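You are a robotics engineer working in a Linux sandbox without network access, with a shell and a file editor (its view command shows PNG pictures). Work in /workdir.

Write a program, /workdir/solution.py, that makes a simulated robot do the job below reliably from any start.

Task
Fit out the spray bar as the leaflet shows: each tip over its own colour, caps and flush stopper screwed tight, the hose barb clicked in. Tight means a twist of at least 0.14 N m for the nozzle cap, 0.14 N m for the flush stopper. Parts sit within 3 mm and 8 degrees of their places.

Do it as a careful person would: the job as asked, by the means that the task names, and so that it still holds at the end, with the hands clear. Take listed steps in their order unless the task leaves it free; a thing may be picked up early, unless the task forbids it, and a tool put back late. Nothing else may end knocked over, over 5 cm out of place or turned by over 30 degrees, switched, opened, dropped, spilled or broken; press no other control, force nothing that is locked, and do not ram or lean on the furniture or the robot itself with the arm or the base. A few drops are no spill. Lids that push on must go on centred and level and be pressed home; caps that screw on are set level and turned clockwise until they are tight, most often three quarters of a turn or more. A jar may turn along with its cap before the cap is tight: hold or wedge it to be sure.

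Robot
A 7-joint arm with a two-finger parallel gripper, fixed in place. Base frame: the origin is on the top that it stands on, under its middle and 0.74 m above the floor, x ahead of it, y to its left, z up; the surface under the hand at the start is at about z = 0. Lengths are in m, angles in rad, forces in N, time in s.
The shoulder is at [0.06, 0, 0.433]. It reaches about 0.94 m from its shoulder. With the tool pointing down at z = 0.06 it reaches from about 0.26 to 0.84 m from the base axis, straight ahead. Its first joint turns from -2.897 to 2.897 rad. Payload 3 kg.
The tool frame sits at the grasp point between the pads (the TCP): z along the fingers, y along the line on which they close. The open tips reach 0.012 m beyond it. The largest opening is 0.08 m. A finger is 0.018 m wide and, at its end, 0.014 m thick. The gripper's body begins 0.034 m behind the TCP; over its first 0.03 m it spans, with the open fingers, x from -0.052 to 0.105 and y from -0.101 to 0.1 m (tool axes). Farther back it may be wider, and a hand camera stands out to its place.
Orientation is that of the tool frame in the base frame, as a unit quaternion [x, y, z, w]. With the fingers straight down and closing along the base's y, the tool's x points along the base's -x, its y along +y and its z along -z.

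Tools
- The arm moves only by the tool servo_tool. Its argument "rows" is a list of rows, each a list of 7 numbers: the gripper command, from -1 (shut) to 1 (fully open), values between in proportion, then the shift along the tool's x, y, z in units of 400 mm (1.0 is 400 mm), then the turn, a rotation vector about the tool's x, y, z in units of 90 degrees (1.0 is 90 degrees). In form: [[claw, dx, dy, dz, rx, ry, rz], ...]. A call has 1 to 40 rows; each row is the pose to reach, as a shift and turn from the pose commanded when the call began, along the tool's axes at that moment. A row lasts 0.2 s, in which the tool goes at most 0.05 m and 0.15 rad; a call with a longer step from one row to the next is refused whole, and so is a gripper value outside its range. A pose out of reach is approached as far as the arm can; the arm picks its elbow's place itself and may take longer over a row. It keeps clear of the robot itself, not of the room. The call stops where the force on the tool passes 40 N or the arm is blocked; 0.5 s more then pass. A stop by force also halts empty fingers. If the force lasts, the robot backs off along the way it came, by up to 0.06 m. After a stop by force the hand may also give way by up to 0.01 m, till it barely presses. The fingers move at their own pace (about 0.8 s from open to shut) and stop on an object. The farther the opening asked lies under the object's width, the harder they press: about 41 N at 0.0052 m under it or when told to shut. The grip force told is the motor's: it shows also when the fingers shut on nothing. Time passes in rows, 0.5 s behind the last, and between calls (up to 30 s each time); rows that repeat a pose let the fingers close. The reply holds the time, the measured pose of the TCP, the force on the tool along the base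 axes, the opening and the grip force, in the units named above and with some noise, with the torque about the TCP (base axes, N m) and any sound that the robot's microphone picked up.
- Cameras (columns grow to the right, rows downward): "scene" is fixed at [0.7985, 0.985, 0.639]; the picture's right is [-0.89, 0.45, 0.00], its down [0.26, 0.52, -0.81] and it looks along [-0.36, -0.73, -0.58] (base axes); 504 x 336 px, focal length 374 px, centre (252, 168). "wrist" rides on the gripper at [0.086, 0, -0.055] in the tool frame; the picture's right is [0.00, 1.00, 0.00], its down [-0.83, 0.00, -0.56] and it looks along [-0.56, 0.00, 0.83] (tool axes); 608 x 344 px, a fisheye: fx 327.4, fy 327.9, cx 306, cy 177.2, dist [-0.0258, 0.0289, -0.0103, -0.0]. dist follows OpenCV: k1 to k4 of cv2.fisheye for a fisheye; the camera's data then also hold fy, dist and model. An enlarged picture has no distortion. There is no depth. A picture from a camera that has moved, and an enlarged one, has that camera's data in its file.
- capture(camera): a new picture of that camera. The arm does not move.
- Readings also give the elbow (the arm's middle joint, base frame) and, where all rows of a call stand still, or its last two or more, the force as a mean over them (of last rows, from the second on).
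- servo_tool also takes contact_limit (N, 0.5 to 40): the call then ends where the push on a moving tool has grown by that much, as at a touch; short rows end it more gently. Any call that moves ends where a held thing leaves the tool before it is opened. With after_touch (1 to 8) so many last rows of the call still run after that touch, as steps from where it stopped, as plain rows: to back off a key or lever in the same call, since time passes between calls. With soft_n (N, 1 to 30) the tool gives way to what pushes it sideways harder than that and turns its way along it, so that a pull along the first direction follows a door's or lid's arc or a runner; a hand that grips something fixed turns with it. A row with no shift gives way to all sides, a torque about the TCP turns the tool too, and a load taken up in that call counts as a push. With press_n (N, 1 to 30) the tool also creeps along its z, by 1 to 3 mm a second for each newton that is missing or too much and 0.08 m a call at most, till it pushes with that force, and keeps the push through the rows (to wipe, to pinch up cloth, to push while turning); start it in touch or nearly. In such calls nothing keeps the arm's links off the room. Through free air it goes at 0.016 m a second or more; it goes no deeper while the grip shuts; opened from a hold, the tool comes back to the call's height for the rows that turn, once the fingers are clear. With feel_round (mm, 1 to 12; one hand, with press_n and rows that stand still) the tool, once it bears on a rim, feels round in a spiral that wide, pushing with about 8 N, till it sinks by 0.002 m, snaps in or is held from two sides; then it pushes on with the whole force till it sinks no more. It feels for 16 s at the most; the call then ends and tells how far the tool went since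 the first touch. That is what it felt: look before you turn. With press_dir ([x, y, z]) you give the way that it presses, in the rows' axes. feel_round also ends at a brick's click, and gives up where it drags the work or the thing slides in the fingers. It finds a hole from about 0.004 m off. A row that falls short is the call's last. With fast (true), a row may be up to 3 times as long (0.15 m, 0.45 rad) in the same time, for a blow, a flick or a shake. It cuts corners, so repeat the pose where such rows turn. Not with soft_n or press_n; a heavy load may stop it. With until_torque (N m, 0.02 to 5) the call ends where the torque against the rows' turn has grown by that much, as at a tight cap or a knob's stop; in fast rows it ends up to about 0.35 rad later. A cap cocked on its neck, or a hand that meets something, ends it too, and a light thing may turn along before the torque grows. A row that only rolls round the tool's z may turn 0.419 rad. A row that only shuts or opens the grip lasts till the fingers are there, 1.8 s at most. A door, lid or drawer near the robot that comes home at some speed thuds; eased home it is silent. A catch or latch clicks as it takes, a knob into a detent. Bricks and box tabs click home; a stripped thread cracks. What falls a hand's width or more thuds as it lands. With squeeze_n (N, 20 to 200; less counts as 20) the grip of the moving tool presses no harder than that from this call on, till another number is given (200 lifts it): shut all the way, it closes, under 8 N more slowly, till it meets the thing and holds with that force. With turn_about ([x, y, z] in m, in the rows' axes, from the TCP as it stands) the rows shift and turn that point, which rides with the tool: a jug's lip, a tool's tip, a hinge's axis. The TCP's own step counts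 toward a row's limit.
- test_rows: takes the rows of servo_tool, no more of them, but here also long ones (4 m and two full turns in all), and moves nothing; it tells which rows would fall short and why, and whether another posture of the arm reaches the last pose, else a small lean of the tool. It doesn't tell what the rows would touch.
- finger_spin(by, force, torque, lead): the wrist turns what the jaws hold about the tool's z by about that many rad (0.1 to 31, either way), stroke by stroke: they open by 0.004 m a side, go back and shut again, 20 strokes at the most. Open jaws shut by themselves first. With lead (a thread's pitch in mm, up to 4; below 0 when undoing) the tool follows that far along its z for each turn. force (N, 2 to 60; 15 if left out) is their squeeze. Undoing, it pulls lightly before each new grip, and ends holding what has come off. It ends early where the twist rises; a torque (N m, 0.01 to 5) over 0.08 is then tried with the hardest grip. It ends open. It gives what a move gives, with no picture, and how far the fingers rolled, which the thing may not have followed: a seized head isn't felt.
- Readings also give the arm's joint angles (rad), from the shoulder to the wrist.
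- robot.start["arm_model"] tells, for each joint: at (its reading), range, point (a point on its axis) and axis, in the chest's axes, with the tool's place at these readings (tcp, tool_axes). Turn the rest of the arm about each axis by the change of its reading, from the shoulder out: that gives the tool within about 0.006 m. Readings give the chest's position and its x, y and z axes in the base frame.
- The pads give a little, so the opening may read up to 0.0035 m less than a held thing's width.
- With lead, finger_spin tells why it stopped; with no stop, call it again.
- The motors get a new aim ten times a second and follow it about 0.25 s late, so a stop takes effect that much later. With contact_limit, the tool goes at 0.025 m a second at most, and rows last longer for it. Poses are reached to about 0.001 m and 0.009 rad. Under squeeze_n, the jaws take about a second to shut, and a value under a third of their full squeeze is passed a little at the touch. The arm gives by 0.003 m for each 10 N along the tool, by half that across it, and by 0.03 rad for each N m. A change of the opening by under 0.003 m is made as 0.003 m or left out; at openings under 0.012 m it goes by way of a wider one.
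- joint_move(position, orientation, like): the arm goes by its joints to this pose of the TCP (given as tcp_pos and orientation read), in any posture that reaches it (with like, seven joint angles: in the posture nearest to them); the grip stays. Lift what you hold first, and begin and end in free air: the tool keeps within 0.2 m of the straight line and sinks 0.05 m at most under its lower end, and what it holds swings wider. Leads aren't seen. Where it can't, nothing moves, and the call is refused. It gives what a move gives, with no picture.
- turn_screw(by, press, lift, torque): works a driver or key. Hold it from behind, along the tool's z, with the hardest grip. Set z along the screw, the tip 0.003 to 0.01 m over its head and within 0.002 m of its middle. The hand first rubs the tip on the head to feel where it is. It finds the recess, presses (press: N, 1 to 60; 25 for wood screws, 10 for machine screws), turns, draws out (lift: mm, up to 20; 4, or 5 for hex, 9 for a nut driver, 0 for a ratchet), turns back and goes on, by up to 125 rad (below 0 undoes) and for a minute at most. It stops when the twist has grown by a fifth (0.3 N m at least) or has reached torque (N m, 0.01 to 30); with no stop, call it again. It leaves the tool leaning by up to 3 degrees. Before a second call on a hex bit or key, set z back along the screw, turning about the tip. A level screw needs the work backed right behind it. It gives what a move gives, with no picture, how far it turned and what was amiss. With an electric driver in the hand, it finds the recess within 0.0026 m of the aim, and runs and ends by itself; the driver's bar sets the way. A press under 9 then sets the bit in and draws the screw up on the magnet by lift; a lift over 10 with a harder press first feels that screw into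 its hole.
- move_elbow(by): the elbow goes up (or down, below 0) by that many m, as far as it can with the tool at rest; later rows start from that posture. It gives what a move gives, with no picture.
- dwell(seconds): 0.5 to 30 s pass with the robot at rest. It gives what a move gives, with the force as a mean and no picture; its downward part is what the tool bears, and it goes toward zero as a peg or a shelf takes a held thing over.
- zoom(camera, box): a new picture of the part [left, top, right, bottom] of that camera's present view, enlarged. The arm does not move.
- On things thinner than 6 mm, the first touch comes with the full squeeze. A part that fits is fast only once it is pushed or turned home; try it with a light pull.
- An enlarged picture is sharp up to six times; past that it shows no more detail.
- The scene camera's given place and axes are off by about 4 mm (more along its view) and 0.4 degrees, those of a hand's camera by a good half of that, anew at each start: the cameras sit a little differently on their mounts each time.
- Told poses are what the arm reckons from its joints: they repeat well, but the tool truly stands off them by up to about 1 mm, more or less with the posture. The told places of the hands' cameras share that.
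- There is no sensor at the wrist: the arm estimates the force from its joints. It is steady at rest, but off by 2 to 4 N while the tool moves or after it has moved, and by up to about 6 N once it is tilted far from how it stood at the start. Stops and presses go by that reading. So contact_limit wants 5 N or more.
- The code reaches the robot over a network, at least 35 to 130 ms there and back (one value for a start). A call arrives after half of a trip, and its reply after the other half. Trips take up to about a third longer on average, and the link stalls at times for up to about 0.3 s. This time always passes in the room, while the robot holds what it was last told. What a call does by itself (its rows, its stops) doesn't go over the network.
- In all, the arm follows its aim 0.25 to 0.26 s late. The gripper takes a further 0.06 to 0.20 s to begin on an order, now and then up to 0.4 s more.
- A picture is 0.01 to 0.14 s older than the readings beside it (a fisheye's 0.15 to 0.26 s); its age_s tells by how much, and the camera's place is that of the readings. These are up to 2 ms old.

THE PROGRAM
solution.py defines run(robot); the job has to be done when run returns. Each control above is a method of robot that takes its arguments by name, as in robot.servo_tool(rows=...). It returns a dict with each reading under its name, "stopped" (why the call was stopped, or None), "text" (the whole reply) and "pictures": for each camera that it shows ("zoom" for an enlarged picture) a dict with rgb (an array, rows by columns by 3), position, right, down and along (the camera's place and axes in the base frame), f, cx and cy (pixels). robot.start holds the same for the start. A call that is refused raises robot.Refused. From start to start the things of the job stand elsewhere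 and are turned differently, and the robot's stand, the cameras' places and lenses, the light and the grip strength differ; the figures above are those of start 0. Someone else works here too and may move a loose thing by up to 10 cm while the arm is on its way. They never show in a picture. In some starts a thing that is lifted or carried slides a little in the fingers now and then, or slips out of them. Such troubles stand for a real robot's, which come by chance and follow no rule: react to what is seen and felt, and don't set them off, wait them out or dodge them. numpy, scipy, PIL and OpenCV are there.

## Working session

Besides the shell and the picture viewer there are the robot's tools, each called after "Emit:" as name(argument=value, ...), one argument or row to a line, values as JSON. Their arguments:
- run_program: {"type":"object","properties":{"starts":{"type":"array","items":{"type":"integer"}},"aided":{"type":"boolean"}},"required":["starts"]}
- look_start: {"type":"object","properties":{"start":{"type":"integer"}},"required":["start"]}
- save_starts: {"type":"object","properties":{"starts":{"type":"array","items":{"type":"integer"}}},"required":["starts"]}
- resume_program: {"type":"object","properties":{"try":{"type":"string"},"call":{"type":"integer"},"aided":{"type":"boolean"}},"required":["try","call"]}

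Start 0 reads:
clock: 0.0
tcp_pos: [0.3503, 0.2169, 0.3693]
orientation: [0.0, 1.0, 0.0, 0.0]
wrist_force: [0.0, 0.0, 0.0]
moment: [0.0, 0.0, 0.0]
finger_gap: 0.08
finger_force: 0.1
joint angles: [0.592, -0.496, 0.052, 2.737, 0.031, 0.901, 0.618]
elbow: [-0.0071, -0.04, 0.7499]
chest position: [-0.0002, 0.0002, 0.4331]
chest axes: [[1.0, -0.0002, 0.0], [0.0002, 1.0, 0.0], [0.0, 0.0, 1.0]]
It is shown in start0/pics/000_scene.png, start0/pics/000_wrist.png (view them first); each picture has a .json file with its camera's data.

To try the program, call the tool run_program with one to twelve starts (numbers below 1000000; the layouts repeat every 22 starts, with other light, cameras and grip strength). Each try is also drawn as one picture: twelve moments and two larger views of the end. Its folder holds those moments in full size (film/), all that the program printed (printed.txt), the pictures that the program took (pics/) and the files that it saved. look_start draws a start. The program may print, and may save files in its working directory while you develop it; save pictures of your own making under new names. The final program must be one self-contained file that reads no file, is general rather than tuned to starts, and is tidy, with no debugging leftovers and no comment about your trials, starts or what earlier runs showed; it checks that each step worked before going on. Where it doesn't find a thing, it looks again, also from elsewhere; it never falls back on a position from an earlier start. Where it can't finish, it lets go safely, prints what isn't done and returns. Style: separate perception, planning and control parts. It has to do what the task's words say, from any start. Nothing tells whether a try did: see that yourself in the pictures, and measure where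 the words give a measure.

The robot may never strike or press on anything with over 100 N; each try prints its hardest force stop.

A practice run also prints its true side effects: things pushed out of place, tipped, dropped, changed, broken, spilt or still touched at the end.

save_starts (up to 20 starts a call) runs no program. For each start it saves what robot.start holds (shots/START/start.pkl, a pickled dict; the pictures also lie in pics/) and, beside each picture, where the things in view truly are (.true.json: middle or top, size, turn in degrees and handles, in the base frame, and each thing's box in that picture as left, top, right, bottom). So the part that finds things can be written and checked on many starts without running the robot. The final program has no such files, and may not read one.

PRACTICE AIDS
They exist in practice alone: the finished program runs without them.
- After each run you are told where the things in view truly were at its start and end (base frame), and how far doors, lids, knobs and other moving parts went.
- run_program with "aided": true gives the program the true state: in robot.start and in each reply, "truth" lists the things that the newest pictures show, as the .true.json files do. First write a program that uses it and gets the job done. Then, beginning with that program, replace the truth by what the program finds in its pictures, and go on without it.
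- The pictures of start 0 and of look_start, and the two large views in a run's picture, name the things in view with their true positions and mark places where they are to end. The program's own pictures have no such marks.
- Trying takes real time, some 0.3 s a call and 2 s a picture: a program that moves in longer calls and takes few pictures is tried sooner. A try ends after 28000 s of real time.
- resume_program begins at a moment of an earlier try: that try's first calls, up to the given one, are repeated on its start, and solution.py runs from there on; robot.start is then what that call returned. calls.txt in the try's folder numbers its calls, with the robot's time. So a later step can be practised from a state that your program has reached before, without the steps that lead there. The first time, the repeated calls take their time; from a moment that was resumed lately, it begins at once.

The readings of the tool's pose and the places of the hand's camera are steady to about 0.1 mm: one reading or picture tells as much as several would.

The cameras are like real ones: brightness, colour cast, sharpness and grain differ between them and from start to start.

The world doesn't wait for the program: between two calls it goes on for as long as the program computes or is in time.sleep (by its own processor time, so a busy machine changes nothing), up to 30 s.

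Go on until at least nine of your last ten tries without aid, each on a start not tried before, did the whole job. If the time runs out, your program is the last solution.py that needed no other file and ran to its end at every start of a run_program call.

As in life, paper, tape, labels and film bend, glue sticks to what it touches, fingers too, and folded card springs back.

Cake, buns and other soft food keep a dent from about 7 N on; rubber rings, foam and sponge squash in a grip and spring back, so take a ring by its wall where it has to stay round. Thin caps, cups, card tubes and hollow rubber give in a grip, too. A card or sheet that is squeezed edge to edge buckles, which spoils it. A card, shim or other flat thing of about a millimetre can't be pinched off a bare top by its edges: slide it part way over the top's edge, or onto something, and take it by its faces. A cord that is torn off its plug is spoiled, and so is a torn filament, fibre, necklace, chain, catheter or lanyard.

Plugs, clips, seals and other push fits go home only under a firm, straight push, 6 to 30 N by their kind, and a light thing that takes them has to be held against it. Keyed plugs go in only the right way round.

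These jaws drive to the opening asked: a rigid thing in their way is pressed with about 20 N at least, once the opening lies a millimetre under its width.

```bash
cd /workdir; ls -laR . | head -50; cat start0/pics/*.json; nproc; free -g; python3 -c "import cv2, scipy, numpy; print(cv2.__version__, scipy.__version__, numpy.__version__)"; pip list 2>/dev/null
```

```text
.:
total 16
drwxr-xr-x  4 agent agent 4096 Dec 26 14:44 .
drwxr-xr-x 22 root  root  4096 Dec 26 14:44 ..
drwxr-xr-x  2 agent agent 4096 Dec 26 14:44 pics
drwxr-xr-x  3 agent agent 4096 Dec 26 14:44 start0

./pics:
total 8
drwxr-xr-x 2 agent agent 4096 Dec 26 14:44 .
drwxr-xr-x 4 agent agent 4096 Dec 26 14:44 ..

./start0:
total 12
drwxr-xr-x 3 agent agent 4096 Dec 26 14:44 .
drwxr-xr-x 4 agent agent 4096 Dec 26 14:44 ..
drwxr-xr-x 2 agent agent 4096 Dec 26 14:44 pics

./start0/pics:
total 576
drwxr-xr-x 2 agent agent   4096 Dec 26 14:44 .
drwxr-xr-x 3 agent agent   4096 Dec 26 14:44 ..
-rw-r--r-- 1 agent agent    192 Jan  1  1970 000_scene.json
-rw-r--r-- 1 agent agent 271272 Jan  1  1970 000_scene.png
-rw-r--r-- 1 agent agent    270 Jan  1  1970 000_wrist.json
-rw-r--r-- 1 agent agent 297461 Jan  1  1970 000_wrist.png
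{"position": [0.7985, 0.985, 0.639], "right": [-0.894, 0.4481, 0.0], "down": [0.26, 0.5186, -0.8145], "along": [-0.365, -0.7282, -0.5801], "f": 374.3, "cx": 252.0, "cy": 168.0, "age_s": 0.087}{"position": [0.2642, 0.2162, 0.424], "right": [0.0008, 1.0, -0.0001], "down": [0.8278, -0.0006, 0.5609], "along": [0.561, -0.0006, -0.8278], "f": 327.4, "cx": 306.0, "cy": 177.2, "fy": 327.9, "dist": [-0.0258, 0.0289, -0.0103, -0.0], "model": "fisheye", "age_s": 0.234}2
               total        used        free      shared  buff/cache   available
Mem:               3           0           3           0           0           3
Swap:              0           0           0
4.12.0 1.16.1 2.3.5
```

View /workdir/start0/pics/000_scene.png

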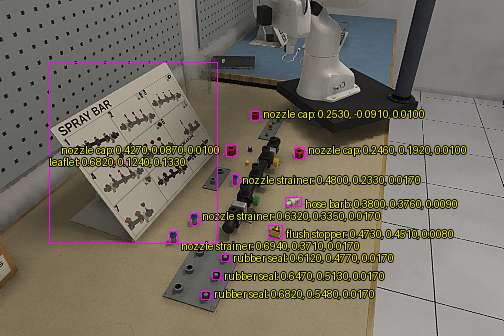

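View /workdir/start0/pics/000_wrist.png

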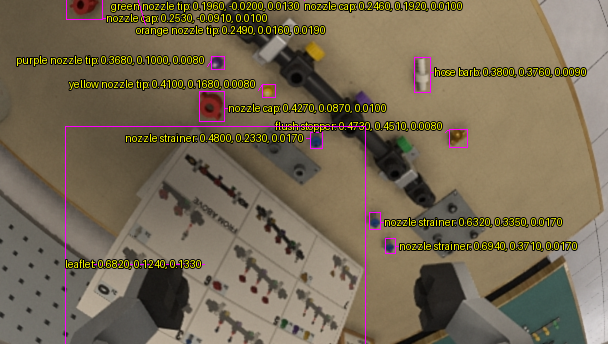

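Emit:
save_starts(
  starts=[0,1,2,3,4,5,6,7,8,9,10],
)

```text
shots/0: start.pkl, pics/000_scene.true.json, pics/000_wrist.true.json
shots/1: start.pkl, pics/000_scene.true.json, pics/000_wrist.true.json
shots/2: start.pkl, pics/000_scene.true.json, pics/000_wrist.true.json
shots/3: start.pkl, pics/000_scene.true.json, pics/000_wrist.true.json
shots/4: start.pkl, pics/000_scene.true.json, pics/000_wrist.true.json
shots/5: start.pkl, pics/000_scene.true.json, pics/000_wrist.true.json
shots/6: start.pkl, pics/000_scene.true.json, pics/000_wrist.true.json
shots/7: start.pkl, pics/000_scene.true.json, pics/000_wrist.true.json
shots/8: start.pkl, pics/000_scene.true.json, pics/000_wrist.true.json
shots/9: start.pkl, pics/000_scene.true.json, pics/000_wrist.true.json
shots/10: start.pkl, pics/000_scene.true.json, pics/000_wrist.true.json
```

Emit:
look_start(
  start=1,
)

```text
clock: 0.0
tcp_pos: [0.4972, 0.0553, 0.2889]
orientation: [0.001, 1.0, 0.0, 0.0]
wrist_force: [0.0, 0.0, 0.0]
moment: [0.0, 0.0, 0.0]
finger_gap: 0.0802
finger_force: 0.2
joint angles: [0.082, -0.079, 0.044, 2.581, 0.007, 0.639, 0.122]
elbow: [0.1171, 0.008, 0.755]
chest position: [-0.0001, 0.0, 0.433]
chest axes: [[1.0, -0.0002, 0.0], [0.0002, 1.0, 0.0], [0.0, 0.0, 1.0]]
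pictures: runs/002_start1/pics/000_scene.png, runs/002_start1/pics/000_wrist.png
```

```bash
cd /workdir; ls -R shots/0 runs; cat shots/0/pics/000_scene.true.json; echo; cat shots/0/pics/000_wrist.true.json; python3 -c "
import pickle
d=pickle.load(open('shots/0/start.pkl','rb'))
for k,v in d.items():
    if k=='pictures':
        for c,p in v.items(): print(c,{a:(b.shape if hasattr(b,'shape') else b) for a,b in p.items()})
    else: print(k,repr(v))
"
```

```text
runs:
002_start1

runs/002_start1:
pics

runs/002_start1/pics:
000_scene.json
000_scene.png
000_wrist.json
000_wrist.png

shots/0:
pics
start.pkl

shots/0/pics:
000_scene.json
000_scene.png
000_scene.true.json
000_wrist.json
000_wrist.png
000_wrist.true.json
{"time_s": 0.0, "things": [{"name": "nozzle strainer", "centre": [0.694, 0.371, 0.017], "size": [0.017, 0.017, 0.033], "yaw": -89.0, "tilt": 0, "foot_top_z": [0.0, 0.033], "box": [169, 231, 177, 243]}, {"name": "rubber seal", "centre": [0.682, 0.548, 0.017], "size": [0.017, 0.017, 0.003], "yaw": -135.0, "tilt": 0, "foot_top_z": [0.015, 0.018], "box": [201, 291, 210, 299]}, {"name": "green nozzle tip", "centre": [0.196, -0.02, 0.013], "size": [0.017, 0.017, 0.015], "yaw": 160.0, "tilt": 0, "foot_top_z": [0.005, 0.02]}, {"name": "nozzle strainer", "centre": [0.632, 0.335, 0.017], "size": [0.017, 0.017, 0.033], "yaw": 43.0, "tilt": 0, "foot_top_z": [0.0, 0.033], "box": [190, 213, 198, 225]}, {"name": "rubber seal", "centre": [0.647, 0.513, 0.017], "size": [0.017, 0.017, 0.003], "yaw": -135.0, "tilt": 0, "foot_top_z": [0.015, 0.018], "box": [212, 271, 220, 279]}, {"name": "purple nozzle tip", "centre": [0.368, 0.1, 0.008], "size": [0.017, 0.017, 0.015], "yaw": -150.0, "tilt": 0, "foot_top_z": [0.0, 0.015]}, {"name": "nozzle strainer", "centre": [0.48, 0.233,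 0.017], "size": [0.017, 0.017, 0.033], "yaw": 107.0, "tilt": 0, "foot_top_z": [0.0, 0.033], "box": [232, 174, 238, 185]}, {"name": "rubber seal", "centre": [0.612, 0.477, 0.017], "size": [0.017, 0.017, 0.003], "yaw": -135.0, "tilt": 0, "foot_top_z": [0.015, 0.018], "box": [221, 254, 229, 261]}, {"name": "yellow nozzle tip", "centre": [0.41, 0.168, 0.008], "size": [0.017, 0.017, 0.015], "yaw": 42.0, "tilt": 0, "foot_top_z": [0.0, 0.015]}, {"name": "nozzle cap", "centre": [0.253, -0.091, 0.01], "size": [0.044, 0.03, 0.02], "yaw": 83.0, "tilt": 0, "foot_top_z": [0.0, 0.02], "box": [251, 111, 259, 120]}, {"name": "nozzle cap", "centre": [0.246, 0.192, 0.01], "size": [0.044, 0.03, 0.02], "yaw": -120.0, "tilt": 0, "foot_top_z": [0.0, 0.02], "box": [294, 147, 304, 159]}, {"name": "nozzle cap", "centre": [0.427, 0.087, 0.01], "size": [0.044, 0.03, 0.02], "yaw": 28.0, "tilt": 0, "foot_top_z": [0.0, 0.02], "box": [226, 145, 236, 156]}, {"name": "hose barb", "centre": [0.38, 0.376, 0.009], "size": [0.018, 0.018, 0.046], "yaw": -170.0, "tilt": 90, "foot_top_z": [0.0, 0.018], "box": [285, 197, 301, 206]}, {"name": "flush stopper", "centre": [0.473, 0.451, 0.008], "size": [0.03, 0.02, 0.028], "yaw": 131.0, "tilt": 114, "foot_top_z": [-0.006, 0.023], "box": [268, 225, 282, 239]}, {"name": "orange nozzle tip", "centre": [0.249, 0.016, 0.019], "size": [0.017, 0.017, 0.015], "yaw": -135.0, "tilt": 0, "foot_top_z": [0.011, 0.026]}, {"name": "leaflet", "centre": [0.682, 0.124, 0.133], "size": [0.42, 0.193, 0.265], "yaw": -138.0, "tilt": 0, "foot_top_z": [0.0, 0.265], "box": [49, 62, 217, 243]}]}
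{"time_s": 0.0, "things": [{"name": "nozzle strainer", "centre": [0.694, 0.371, 0.017], "size": [0.017, 0.017, 0.033], "yaw": -89.0, "tilt": 0, "foot_top_z": [0.0, 0.033], "box": [385, 238, 395, 253]}, {"name": "rubber seal", "centre": [0.682, 0.548, 0.017], "size": [0.017, 0.017, 0.003], "yaw": -135.0, "tilt": 0, "foot_top_z": [0.015, 0.018]}, {"name": "green nozzle tip", "centre": [0.196, -0.02, 0.013], "size": [0.017, 0.017, 0.015], "yaw": 160.0, "tilt": 0, "foot_top_z": [0.005, 0.02], "box": [111, -54, 131, -37]}, {"name": "nozzle strainer", "centre": [0.632, 0.335, 0.017], "size": [0.017, 0.017, 0.033], "yaw": 43.0, "tilt": 0, "foot_top_z": [0.0, 0.033], "box": [369, 212, 380, 229]}, {"name": "rubber seal", "centre": [0.647, 0.513, 0.017], "size": [0.017, 0.017, 0.003], "yaw": -135.0, "tilt": 0, "foot_top_z": [0.015, 0.018]}, {"name": "purple nozzle tip", "centre": [0.368, 0.1, 0.008], "size": [0.017, 0.017, 0.015], "yaw": -150.0, "tilt": 0, "foot_top_z": [0.0, 0.015], "box": [211, 56, 224, 69]}, {"name": "nozzle strainer", "centre": [0.48, 0.233, 0.017], "size": [0.017, 0.017, 0.033], "yaw": 107.0, "tilt": 0, "foot_top_z": [0.0, 0.033], "box": [310, 132, 322, 148]}, {"name": "rubber seal", "centre": [0.612, 0.477, 0.017], "size": [0.017, 0.017, 0.003], "yaw": -135.0, "tilt": 0, "foot_top_z": [0.015, 0.018]}, {"name": "yellow nozzle tip", "centre": [0.41, 0.168, 0.008], "size": [0.017, 0.017, 0.015], "yaw": 42.0, "tilt": 0, "foot_top_z": [0.0, 0.015], "box": [262, 84, 275, 97]}, {"name": "nozzle cap", "centre": [0.253, -0.091, 0.01], "size": [0.044, 0.03, 0.02], "yaw": 83.0, "tilt": 0, "foot_top_z": [0.0, 0.02], "box": [66, -12, 102, 19]}, {"name": "nozzle cap", "centre": [0.246, 0.192, 0.01], "size": [0.044, 0.03, 0.02], "yaw": -120.0, "tilt": 0, "foot_top_z": [0.0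, 0.02], "box": [264, -45, 300, -20]}, {"name": "nozzle cap", "centre": [0.427, 0.087, 0.01], "size": [0.044, 0.03, 0.02], "yaw": 28.0, "tilt": 0, "foot_top_z": [0.0, 0.02], "box": [199, 91, 224, 121]}, {"name": "hose barb", "centre": [0.38, 0.376, 0.009], "size": [0.018, 0.018, 0.046], "yaw": -170.0, "tilt": 90, "foot_top_z": [0.0, 0.018], "box": [414, 57, 430, 92]}, {"name": "flush stopper", "centre": [0.473, 0.451, 0.008], "size": [0.03, 0.02, 0.028], "yaw": 131.0, "tilt": 114, "foot_top_z": [-0.006, 0.023], "box": [449, 129, 467, 147]}, {"name": "orange nozzle tip", "centre": [0.249, 0.016, 0.019], "size": [0.017, 0.017, 0.015], "yaw": -135.0, "tilt": 0, "foot_top_z": [0.011, 0.026], "box": [136, -23, 155, -6]}, {"name": "leaflet", "centre": [0.682, 0.124, 0.133], "size": [0.42, 0.193, 0.265], "yaw": -138.0, "tilt": 0, "foot_top_z": [0.0, 0.265], "box": [65, 126, 365, 403]}]}stopped None
text 'clock: 0.0\ntcp_pos: [0.3503, 0.2169, 0.3693]\norientation: [0.0, 1.0, 0.0, 0.0]\nwrist_force: [0.0, 0.0, 0.0]\nmoment: [0.0, 0.0, 0.0]\nfinger_gap: 0.08\nfinger_force: 0.1\njoint angles: [0.592, -0.496, 0.052, 2.737, 0.031, 0.901, 0.618]\nelbow: [-0.0071, -0.04, 0.7499]\nchest position: [-0.0002, 0.0002, 0.4331]\nchest axes: [[1.0, -0.0002, 0.0], [0.0002, 1.0, 0.0], [0.0, 0.0, 1.0]]'
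clock 0.0
tcp_pos [0.3503, 0.2169, 0.3693]
orientation [0.0, 1.0, 0.0, 0.0]
wrist_force [0.0, 0.0, 0.0]
moment [0.0, 0.0, 0.0]
finger_gap 0.08
finger_force 0.1
joint angles [0.592, -0.496, 0.052, 2.737, 0.031, 0.901, 0.618]
elbow [-0.0071, -0.04, 0.7499]
chest position [-0.0002, 0.0002, 0.4331]
chest axes [[1.0, -0.0002, 0.0], [0.0002, 1.0, 0.0], [0.0, 0.0, 1.0]]
scene {'position': (3,), 'right': (3,), 'down': (3,), 'along': (3,), 'f': 374.3, 'cx': 252.0, 'cy': 168.0, 'age_s': 0.087, 'rgb': (336, 504, 3)}
wrist {'position': (3,), 'right': (3,), 'down': (3,), 'along': (3,), 'f': 327.4, 'cx': 306.0, 'cy': 177.2, 'fy': 327.9, 'dist': (4,), 'model': 'fisheye', 'age_s': 0.234, 'rgb': (344, 608, 3)}
arm_model {'at': [0.59114, -0.49567, 0.05184, 2.7365, 0.03159, 0.90111, 0.6175], 'range': [[-2.86234, 2.86234], [-1.72788, 1.72788], [-2.86234, 2.86234], [0.10472, 3.03687], [-2.86234, 2.86234], [-0.57596, 3.12414], [-3.64774, 2.07694]], 'point': [[0.06, 0.0, 0.0], [0.06, 0.0, 0.0], [-0.0648, -0.0838, 0.278], [-0.007, -0.0398, 0.3172], [0.2787, 0.1661, 0.1432], [0.2787, 0.1661, 0.1432], [0.3504, 0.217, 0.0362]], 'axis': [[0.0, 0.0, 1.0], [-0.5573, 0.8303, 0.0], [-0.395, -0.2651, 0.8796], [-0.5944, 0.8038, -0.0246], [0.6391, 0.4535, -0.6212], [-0.5786, 0.8156, 0.0002], [-0.0006, -0.0002, -1.0]], 'slides': [False, False, False, False, False, False, False], 'tcp': [0.3503, 0.2169, -0.0638], 'tool_axes': [[-1.0, 0.0005, 0.0006], [0.0005, 1.0, -0.0002], [-0.0006, -0.0002, -1.0]]}
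```

View /workdir/runs/002_start1/pics/000_scene.png

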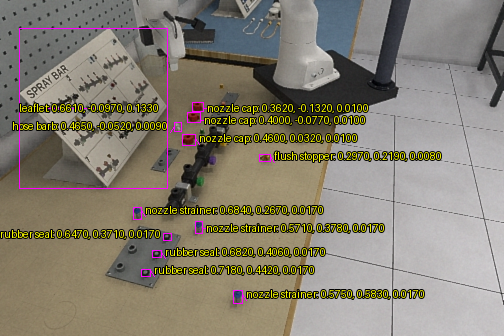

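View /workdir/runs/002_start1/pics/000_wrist.png

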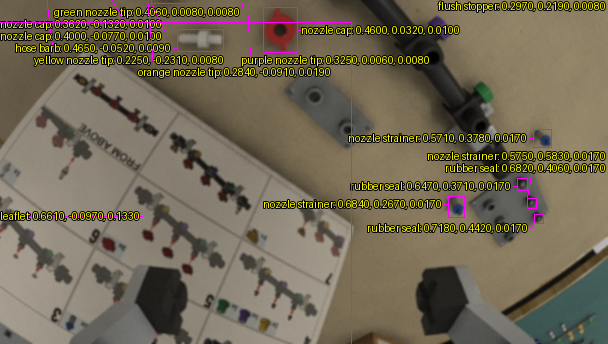

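Emit:
save_starts(
  starts=[11,12,13,14,15,16,17,18,19,20,21],
)

```text
shots/11: start.pkl, pics/000_scene.true.json, pics/000_wrist.true.json
shots/12: start.pkl, pics/000_scene.true.json, pics/000_wrist.true.json
shots/13: start.pkl, pics/000_scene.true.json, pics/000_wrist.true.json
shots/14: start.pkl, pics/000_scene.true.json, pics/000_wrist.true.json
shots/15: start.pkl, pics/000_scene.true.json, pics/000_wrist.true.json
shots/16: start.pkl, pics/000_scene.true.json, pics/000_wrist.true.json
shots/17: start.pkl, pics/000_scene.true.json, pics/000_wrist.true.json
shots/18: start.pkl, pics/000_scene.true.json, pics/000_wrist.true.json
shots/19: start.pkl, pics/000_scene.true.json, pics/000_wrist.true.json
shots/20: start.pkl, pics/000_scene.true.json, pics/000_wrist.true.json
shots/21: start.pkl, pics/000_scene.true.json, pics/000_wrist.true.json
```

```bash
cd /workdir; cat > solution.py <<'EOF'
import numpy as np
def run(robot):
    for box in ([45,55,220,245],[50,60,140,150],[120,60,210,150],[70,120,160,210],[130,110,220,200],[100,170,190,250],[200,100,320,190],[190,150,310,240],[150,220,270,320]):
        r=robot.zoom(camera="scene",box=box)
        print(r["text"]); print({k:(v.shape if k=='rgb' else v) for k,v in r["pictures"]["zoom"].items()})
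    for box in ([60,120,370,344],[200,0,340,110],[300,60,480,260],[400,40,490,160]):
        r=robot.zoom(camera="wrist",box=box)
        print(r["text"]); print({k:(v.shape if k=='rgb' else v) for k,v in r["pictures"]["zoom"].items()})
EOF
```

```text
(no output)
```

Emit:
run_program(
  starts=[0],
  aided=true,
)

```text
start 0: the program ran to its end; ended at 1 s after 13 calls; force stops 0; side effects: none; picture: runs/004_start0/film.png
truly, at the start (base frame, m): nozzle strainer middle [0.694, 0.371, 0.017], turned -89.0 degrees; rubber seal middle [0.682, 0.548, 0.017], turned -135.0 degrees; green nozzle tip middle [0.196, -0.02, 0.013], turned 160.0 degrees; nozzle strainer middle [0.632, 0.335, 0.017], turned 43.0 degrees; rubber seal middle [0.647, 0.513, 0.017], turned -135.0 degrees; purple nozzle tip middle [0.368, 0.1, 0.008], turned -150.0 degrees; nozzle strainer middle [0.48, 0.233, 0.017], turned 107.0 degrees; rubber seal middle [0.612, 0.477, 0.017], turned -135.0 degrees; yellow nozzle tip middle [0.41, 0.168, 0.008], turned 42.0 degrees; nozzle cap middle [0.253, -0.091, 0.01], turned 83.0 degrees; nozzle cap middle [0.246, 0.192, 0.01], turned -120.0 degrees; nozzle cap middle [0.427, 0.087, 0.01], turned 28.0 degrees; hose barb middle [0.38, 0.376, 0.009], turned -170.0 degrees; flush stopper middle [0.473, 0.451, 0.008], turned 131.0 degrees; orange nozzle tip middle [0.249, 0.016, 0.019], turned -135.0 degrees; leaflet middle [0.682, 0.124, 0.133], turned -138.0 degrees
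truly, at the end (base frame, m): nozzle strainer middle [0.694, 0.371, 0.017], turned -89.0 degrees; rubber seal middle [0.682, 0.548, 0.017], turned -135.0 degrees; green nozzle tip middle [0.196, -0.02, 0.013], turned 160.0 degrees; nozzle strainer middle [0.632, 0.335, 0.017], turned 43.0 degrees; rubber seal middle [0.647, 0.513, 0.017], turned -135.0 degrees; purple nozzle tip middle [0.368, 0.1, 0.008], turned -150.0 degrees; nozzle strainer middle [0.48, 0.233, 0.017], turned 107.0 degrees; rubber seal middle [0.612, 0.477, 0.017], turned -135.0 degrees; yellow nozzle tip middle [0.41, 0.168, 0.008], turned 42.0 degrees; nozzle cap middle [0.253, -0.091, 0.01], turned 83.0 degrees; nozzle cap middle [0.246, 0.192, 0.01], turned -120.0 degrees; nozzle cap middle [0.427, 0.087, 0.01], turned 28.0 degrees; hose barb middle [0.38, 0.376, 0.009], turned -170.0 degrees; flush stopper middle [0.473, 0.451, 0.008], turned 131.0 degrees; orange nozzle tip middle [0.249, 0.016, 0.019], turned -135.0 degrees; leaflet middle [0.682, 0.124, 0.133], turned -138.0 degrees
4, 3)}
4.20 times; it has an f, cx and cy of its own
{'position': array([0.7985, 0.985 , 0.639 ]), 'right': array([-0.894 ,  0.4481,  0.    ]), 'down': array([ 0.26  ,  0.5186, -0.8145]), 'along': array([-0.365 , -0.7282, -0.5801]), 'f': 1572.2, 'cx': 701.4, 'cy': -8.4, 'age_s': 0.089, 'rgb': (336, 504, 3)}
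3.73 times; it has an f, cx and cy of its own
{'position': array([0.7985, 0.985 , 0.639 ]), 'right': array([-0.894 ,  0.4481,  0.    ]), 'down': array([ 0.26  ,  0.5186, -0.8145]), 'along': array([-0.365 , -0.7282, -0.5801]), 'f': 1397.5, 'cx': 222.1, 'cy': 253.9, 'age_s': 0.092, 'rgb': (336, 504, 3)}
3.73 times; it has an f, cx and cy of its own
{'position': array([0.7985, 0.985 , 0.639 ]), 'right': array([-0.894 ,  0.4481,  0.    ]), 'down': array([ 0.26  ,  0.5186, -0.8145]), 'along': array([-0.365 , -0.7282, -0.5801]), 'f': 1397.5, 'cx': 259.5, 'cy': 67.2, 'age_s': 0.083, 'rgb': (336, 504, 3)}
3.36 times; it has an f, cx and cy of its own
{'position': array([0.7985, 0.985 , 0.639 ]), 'right': array([-0.894 ,  0.4481,  0.    ]), 'down': array([ 0.26  ,  0.5186, -0.8145]), 'along': array([-0.365 , -0.7282, -0.5801]), 'f': 1257.8, 'cx': 393.1, 'cy': -174.7, 'age_s': 0.086, 'rgb': (336, 504, 3)}
1.44 times; it has an f, cx and cy of its own
{'position': array([0.2641, 0.2163, 0.424 ]), 'right': array([ 5.e-04,  1.e+00, -1.e-04]), 'down': array([ 8.278e-01, -4.000e-04,  5.610e-01]), 'along': array([ 5.610e-01, -4.000e-04, -8.278e-01]), 'f': 470.2, 'cx': 504.9, 'cy': 185.1, 'age_s': 0.234, 'rgb': (608, 608, 3)}
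3.76 times; it has an f, cx and cy of its own
{'position': array([0.2641, 0.2163, 0.424 ]), 'right': array([ 6.e-04,  1.e+00, -1.e-04]), 'down': array([ 8.278e-01, -4.000e-04,  5.610e-01]), 'along': array([ 5.610e-01, -4.000e-04, -8.278e-01]), 'f': 1229.4, 'cx': 464.5, 'cy': 820.1, 'age_s': 0.235, 'rgb': (608, 608, 3)}
2.62 times; it has an f, cx and cy of its own
{'position': array([0.2641, 0.2163, 0.424 ]), 'right': array([ 6.e-04,  1.e+00, -1.e-04]), 'down': array([ 8.278e-01, -4.000e-04,  5.610e-01]), 'along': array([ 5.610e-01, -4.000e-04, -8.278e-01]), 'f': 858.6, 'cx': 44.3, 'cy': 360.0, 'age_s': 0.258, 'rgb': (608, 608, 3)}
4.09 times; it has an f, cx and cy of its own
{'position': array([0.2641, 0.2163, 0.424 ]), 'right': array([ 5.e-04,  1.e+00, -1.e-04]), 'down': array([ 8.278e-01, -4.000e-04,  5.610e-01]), 'along': array([ 5.610e-01, -4.000e-04, -8.278e-01]), 'f': 1338.1, 'cx': -351.4, 'cy': 680.1, 'age_s': 0.249, 'rgb': (608, 608, 3)}
```

```bash
cd /workdir; ls runs/004_start0 runs/004_start0/*; cat runs/004_start0/calls.txt; mkdir -p tools; cat > tools/mont.py <<'EOF'
import sys, cv2, numpy as np
def mont(files, out, cols=3, w=None, label=True):
    ims=[cv2.imread(f) if isinstance(f,str) else f for f in files]
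    if w: ims=[cv2.resize(i,(w,int(i.shape[0]*w/i.shape[1])),interpolation=cv2.INTER_AREA if w<i.shape[1] else cv2.INTER_CUBIC) for i in ims]
    H=max(i.shape[0] for i in ims); W=max(i.shape[1] for i in ims)
    rows=(len(ims)+cols-1)//cols
    M=np.zeros((rows*H,cols*W,3),np.uint8)
    for k,i in enumerate(ims):
        r,c=divmod(k,cols)
        M[r*H:r*H+i.shape[0],c*W:c*W+i.shape[1]]=i
        if label and isinstance(files[k],str):
            cv2.putText(M,files[k][-28:],(c*W+3,r*H+12),0,0.4,(0,255,255),1)
    cv2.imwrite(out,M)
if __name__=="__main__":
    out=sys.argv[1]; cols=int(sys.argv[2]); w=int(sys.argv[3]) or None
    mont(sys.argv[4:],out,cols,w)
EOF
python3 tools/mont.py /tmp/m.png 3 0 $(ls runs/004_start0/pics/*zoom*.png | head -9); python3 tools/mont.py /tmp/m2.png 2 0 $(ls runs/004_start0/pics/*zoom*.png | tail -4)
```

```text
runs/004_start0/calls.txt
runs/004_start0/film.png
runs/004_start0/printed.txt
runs/004_start0/solution.py

runs/004_start0:
calls.txt
film
film.png
pics
printed.txt
solution.py

runs/004_start0/film:
00_0s.png
01_0s.png
02_0s.png
03_0s.png
04_0s.png
05_0s.png
06_1s.png
07_1s.png
08_1s.png
09_1s.png
10_1s.png
11_1s.png

runs/004_start0/pics:
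000_scene.json
000_scene.png
000_wrist.json
000_wrist.png
001_zoom.json
001_zoom.png
002_zoom.json
002_zoom.png
003_zoom.json
003_zoom.png
004_zoom.json
004_zoom.png
005_zoom.json
005_zoom.png
006_zoom.json
006_zoom.png
007_zoom.json
007_zoom.png
008_zoom.json
008_zoom.png
009_zoom.json
009_zoom.png
010_zoom.json
010_zoom.png
011_zoom.json
011_zoom.png
012_zoom.json
012_zoom.png
013_zoom.json
013_zoom.png
1 0.1 s zoom
2 0.2 s zoom
3 0.2 s zoom
4 0.3 s zoom
5 0.4 s zoom
6 0.5 s zoom
7 0.6 s zoom
8 0.7 s zoom
9 0.7 s zoom
10 0.8 s zoom
11 0.9 s zoom
12 1.0 s zoom
13 1.1 s zoom
```

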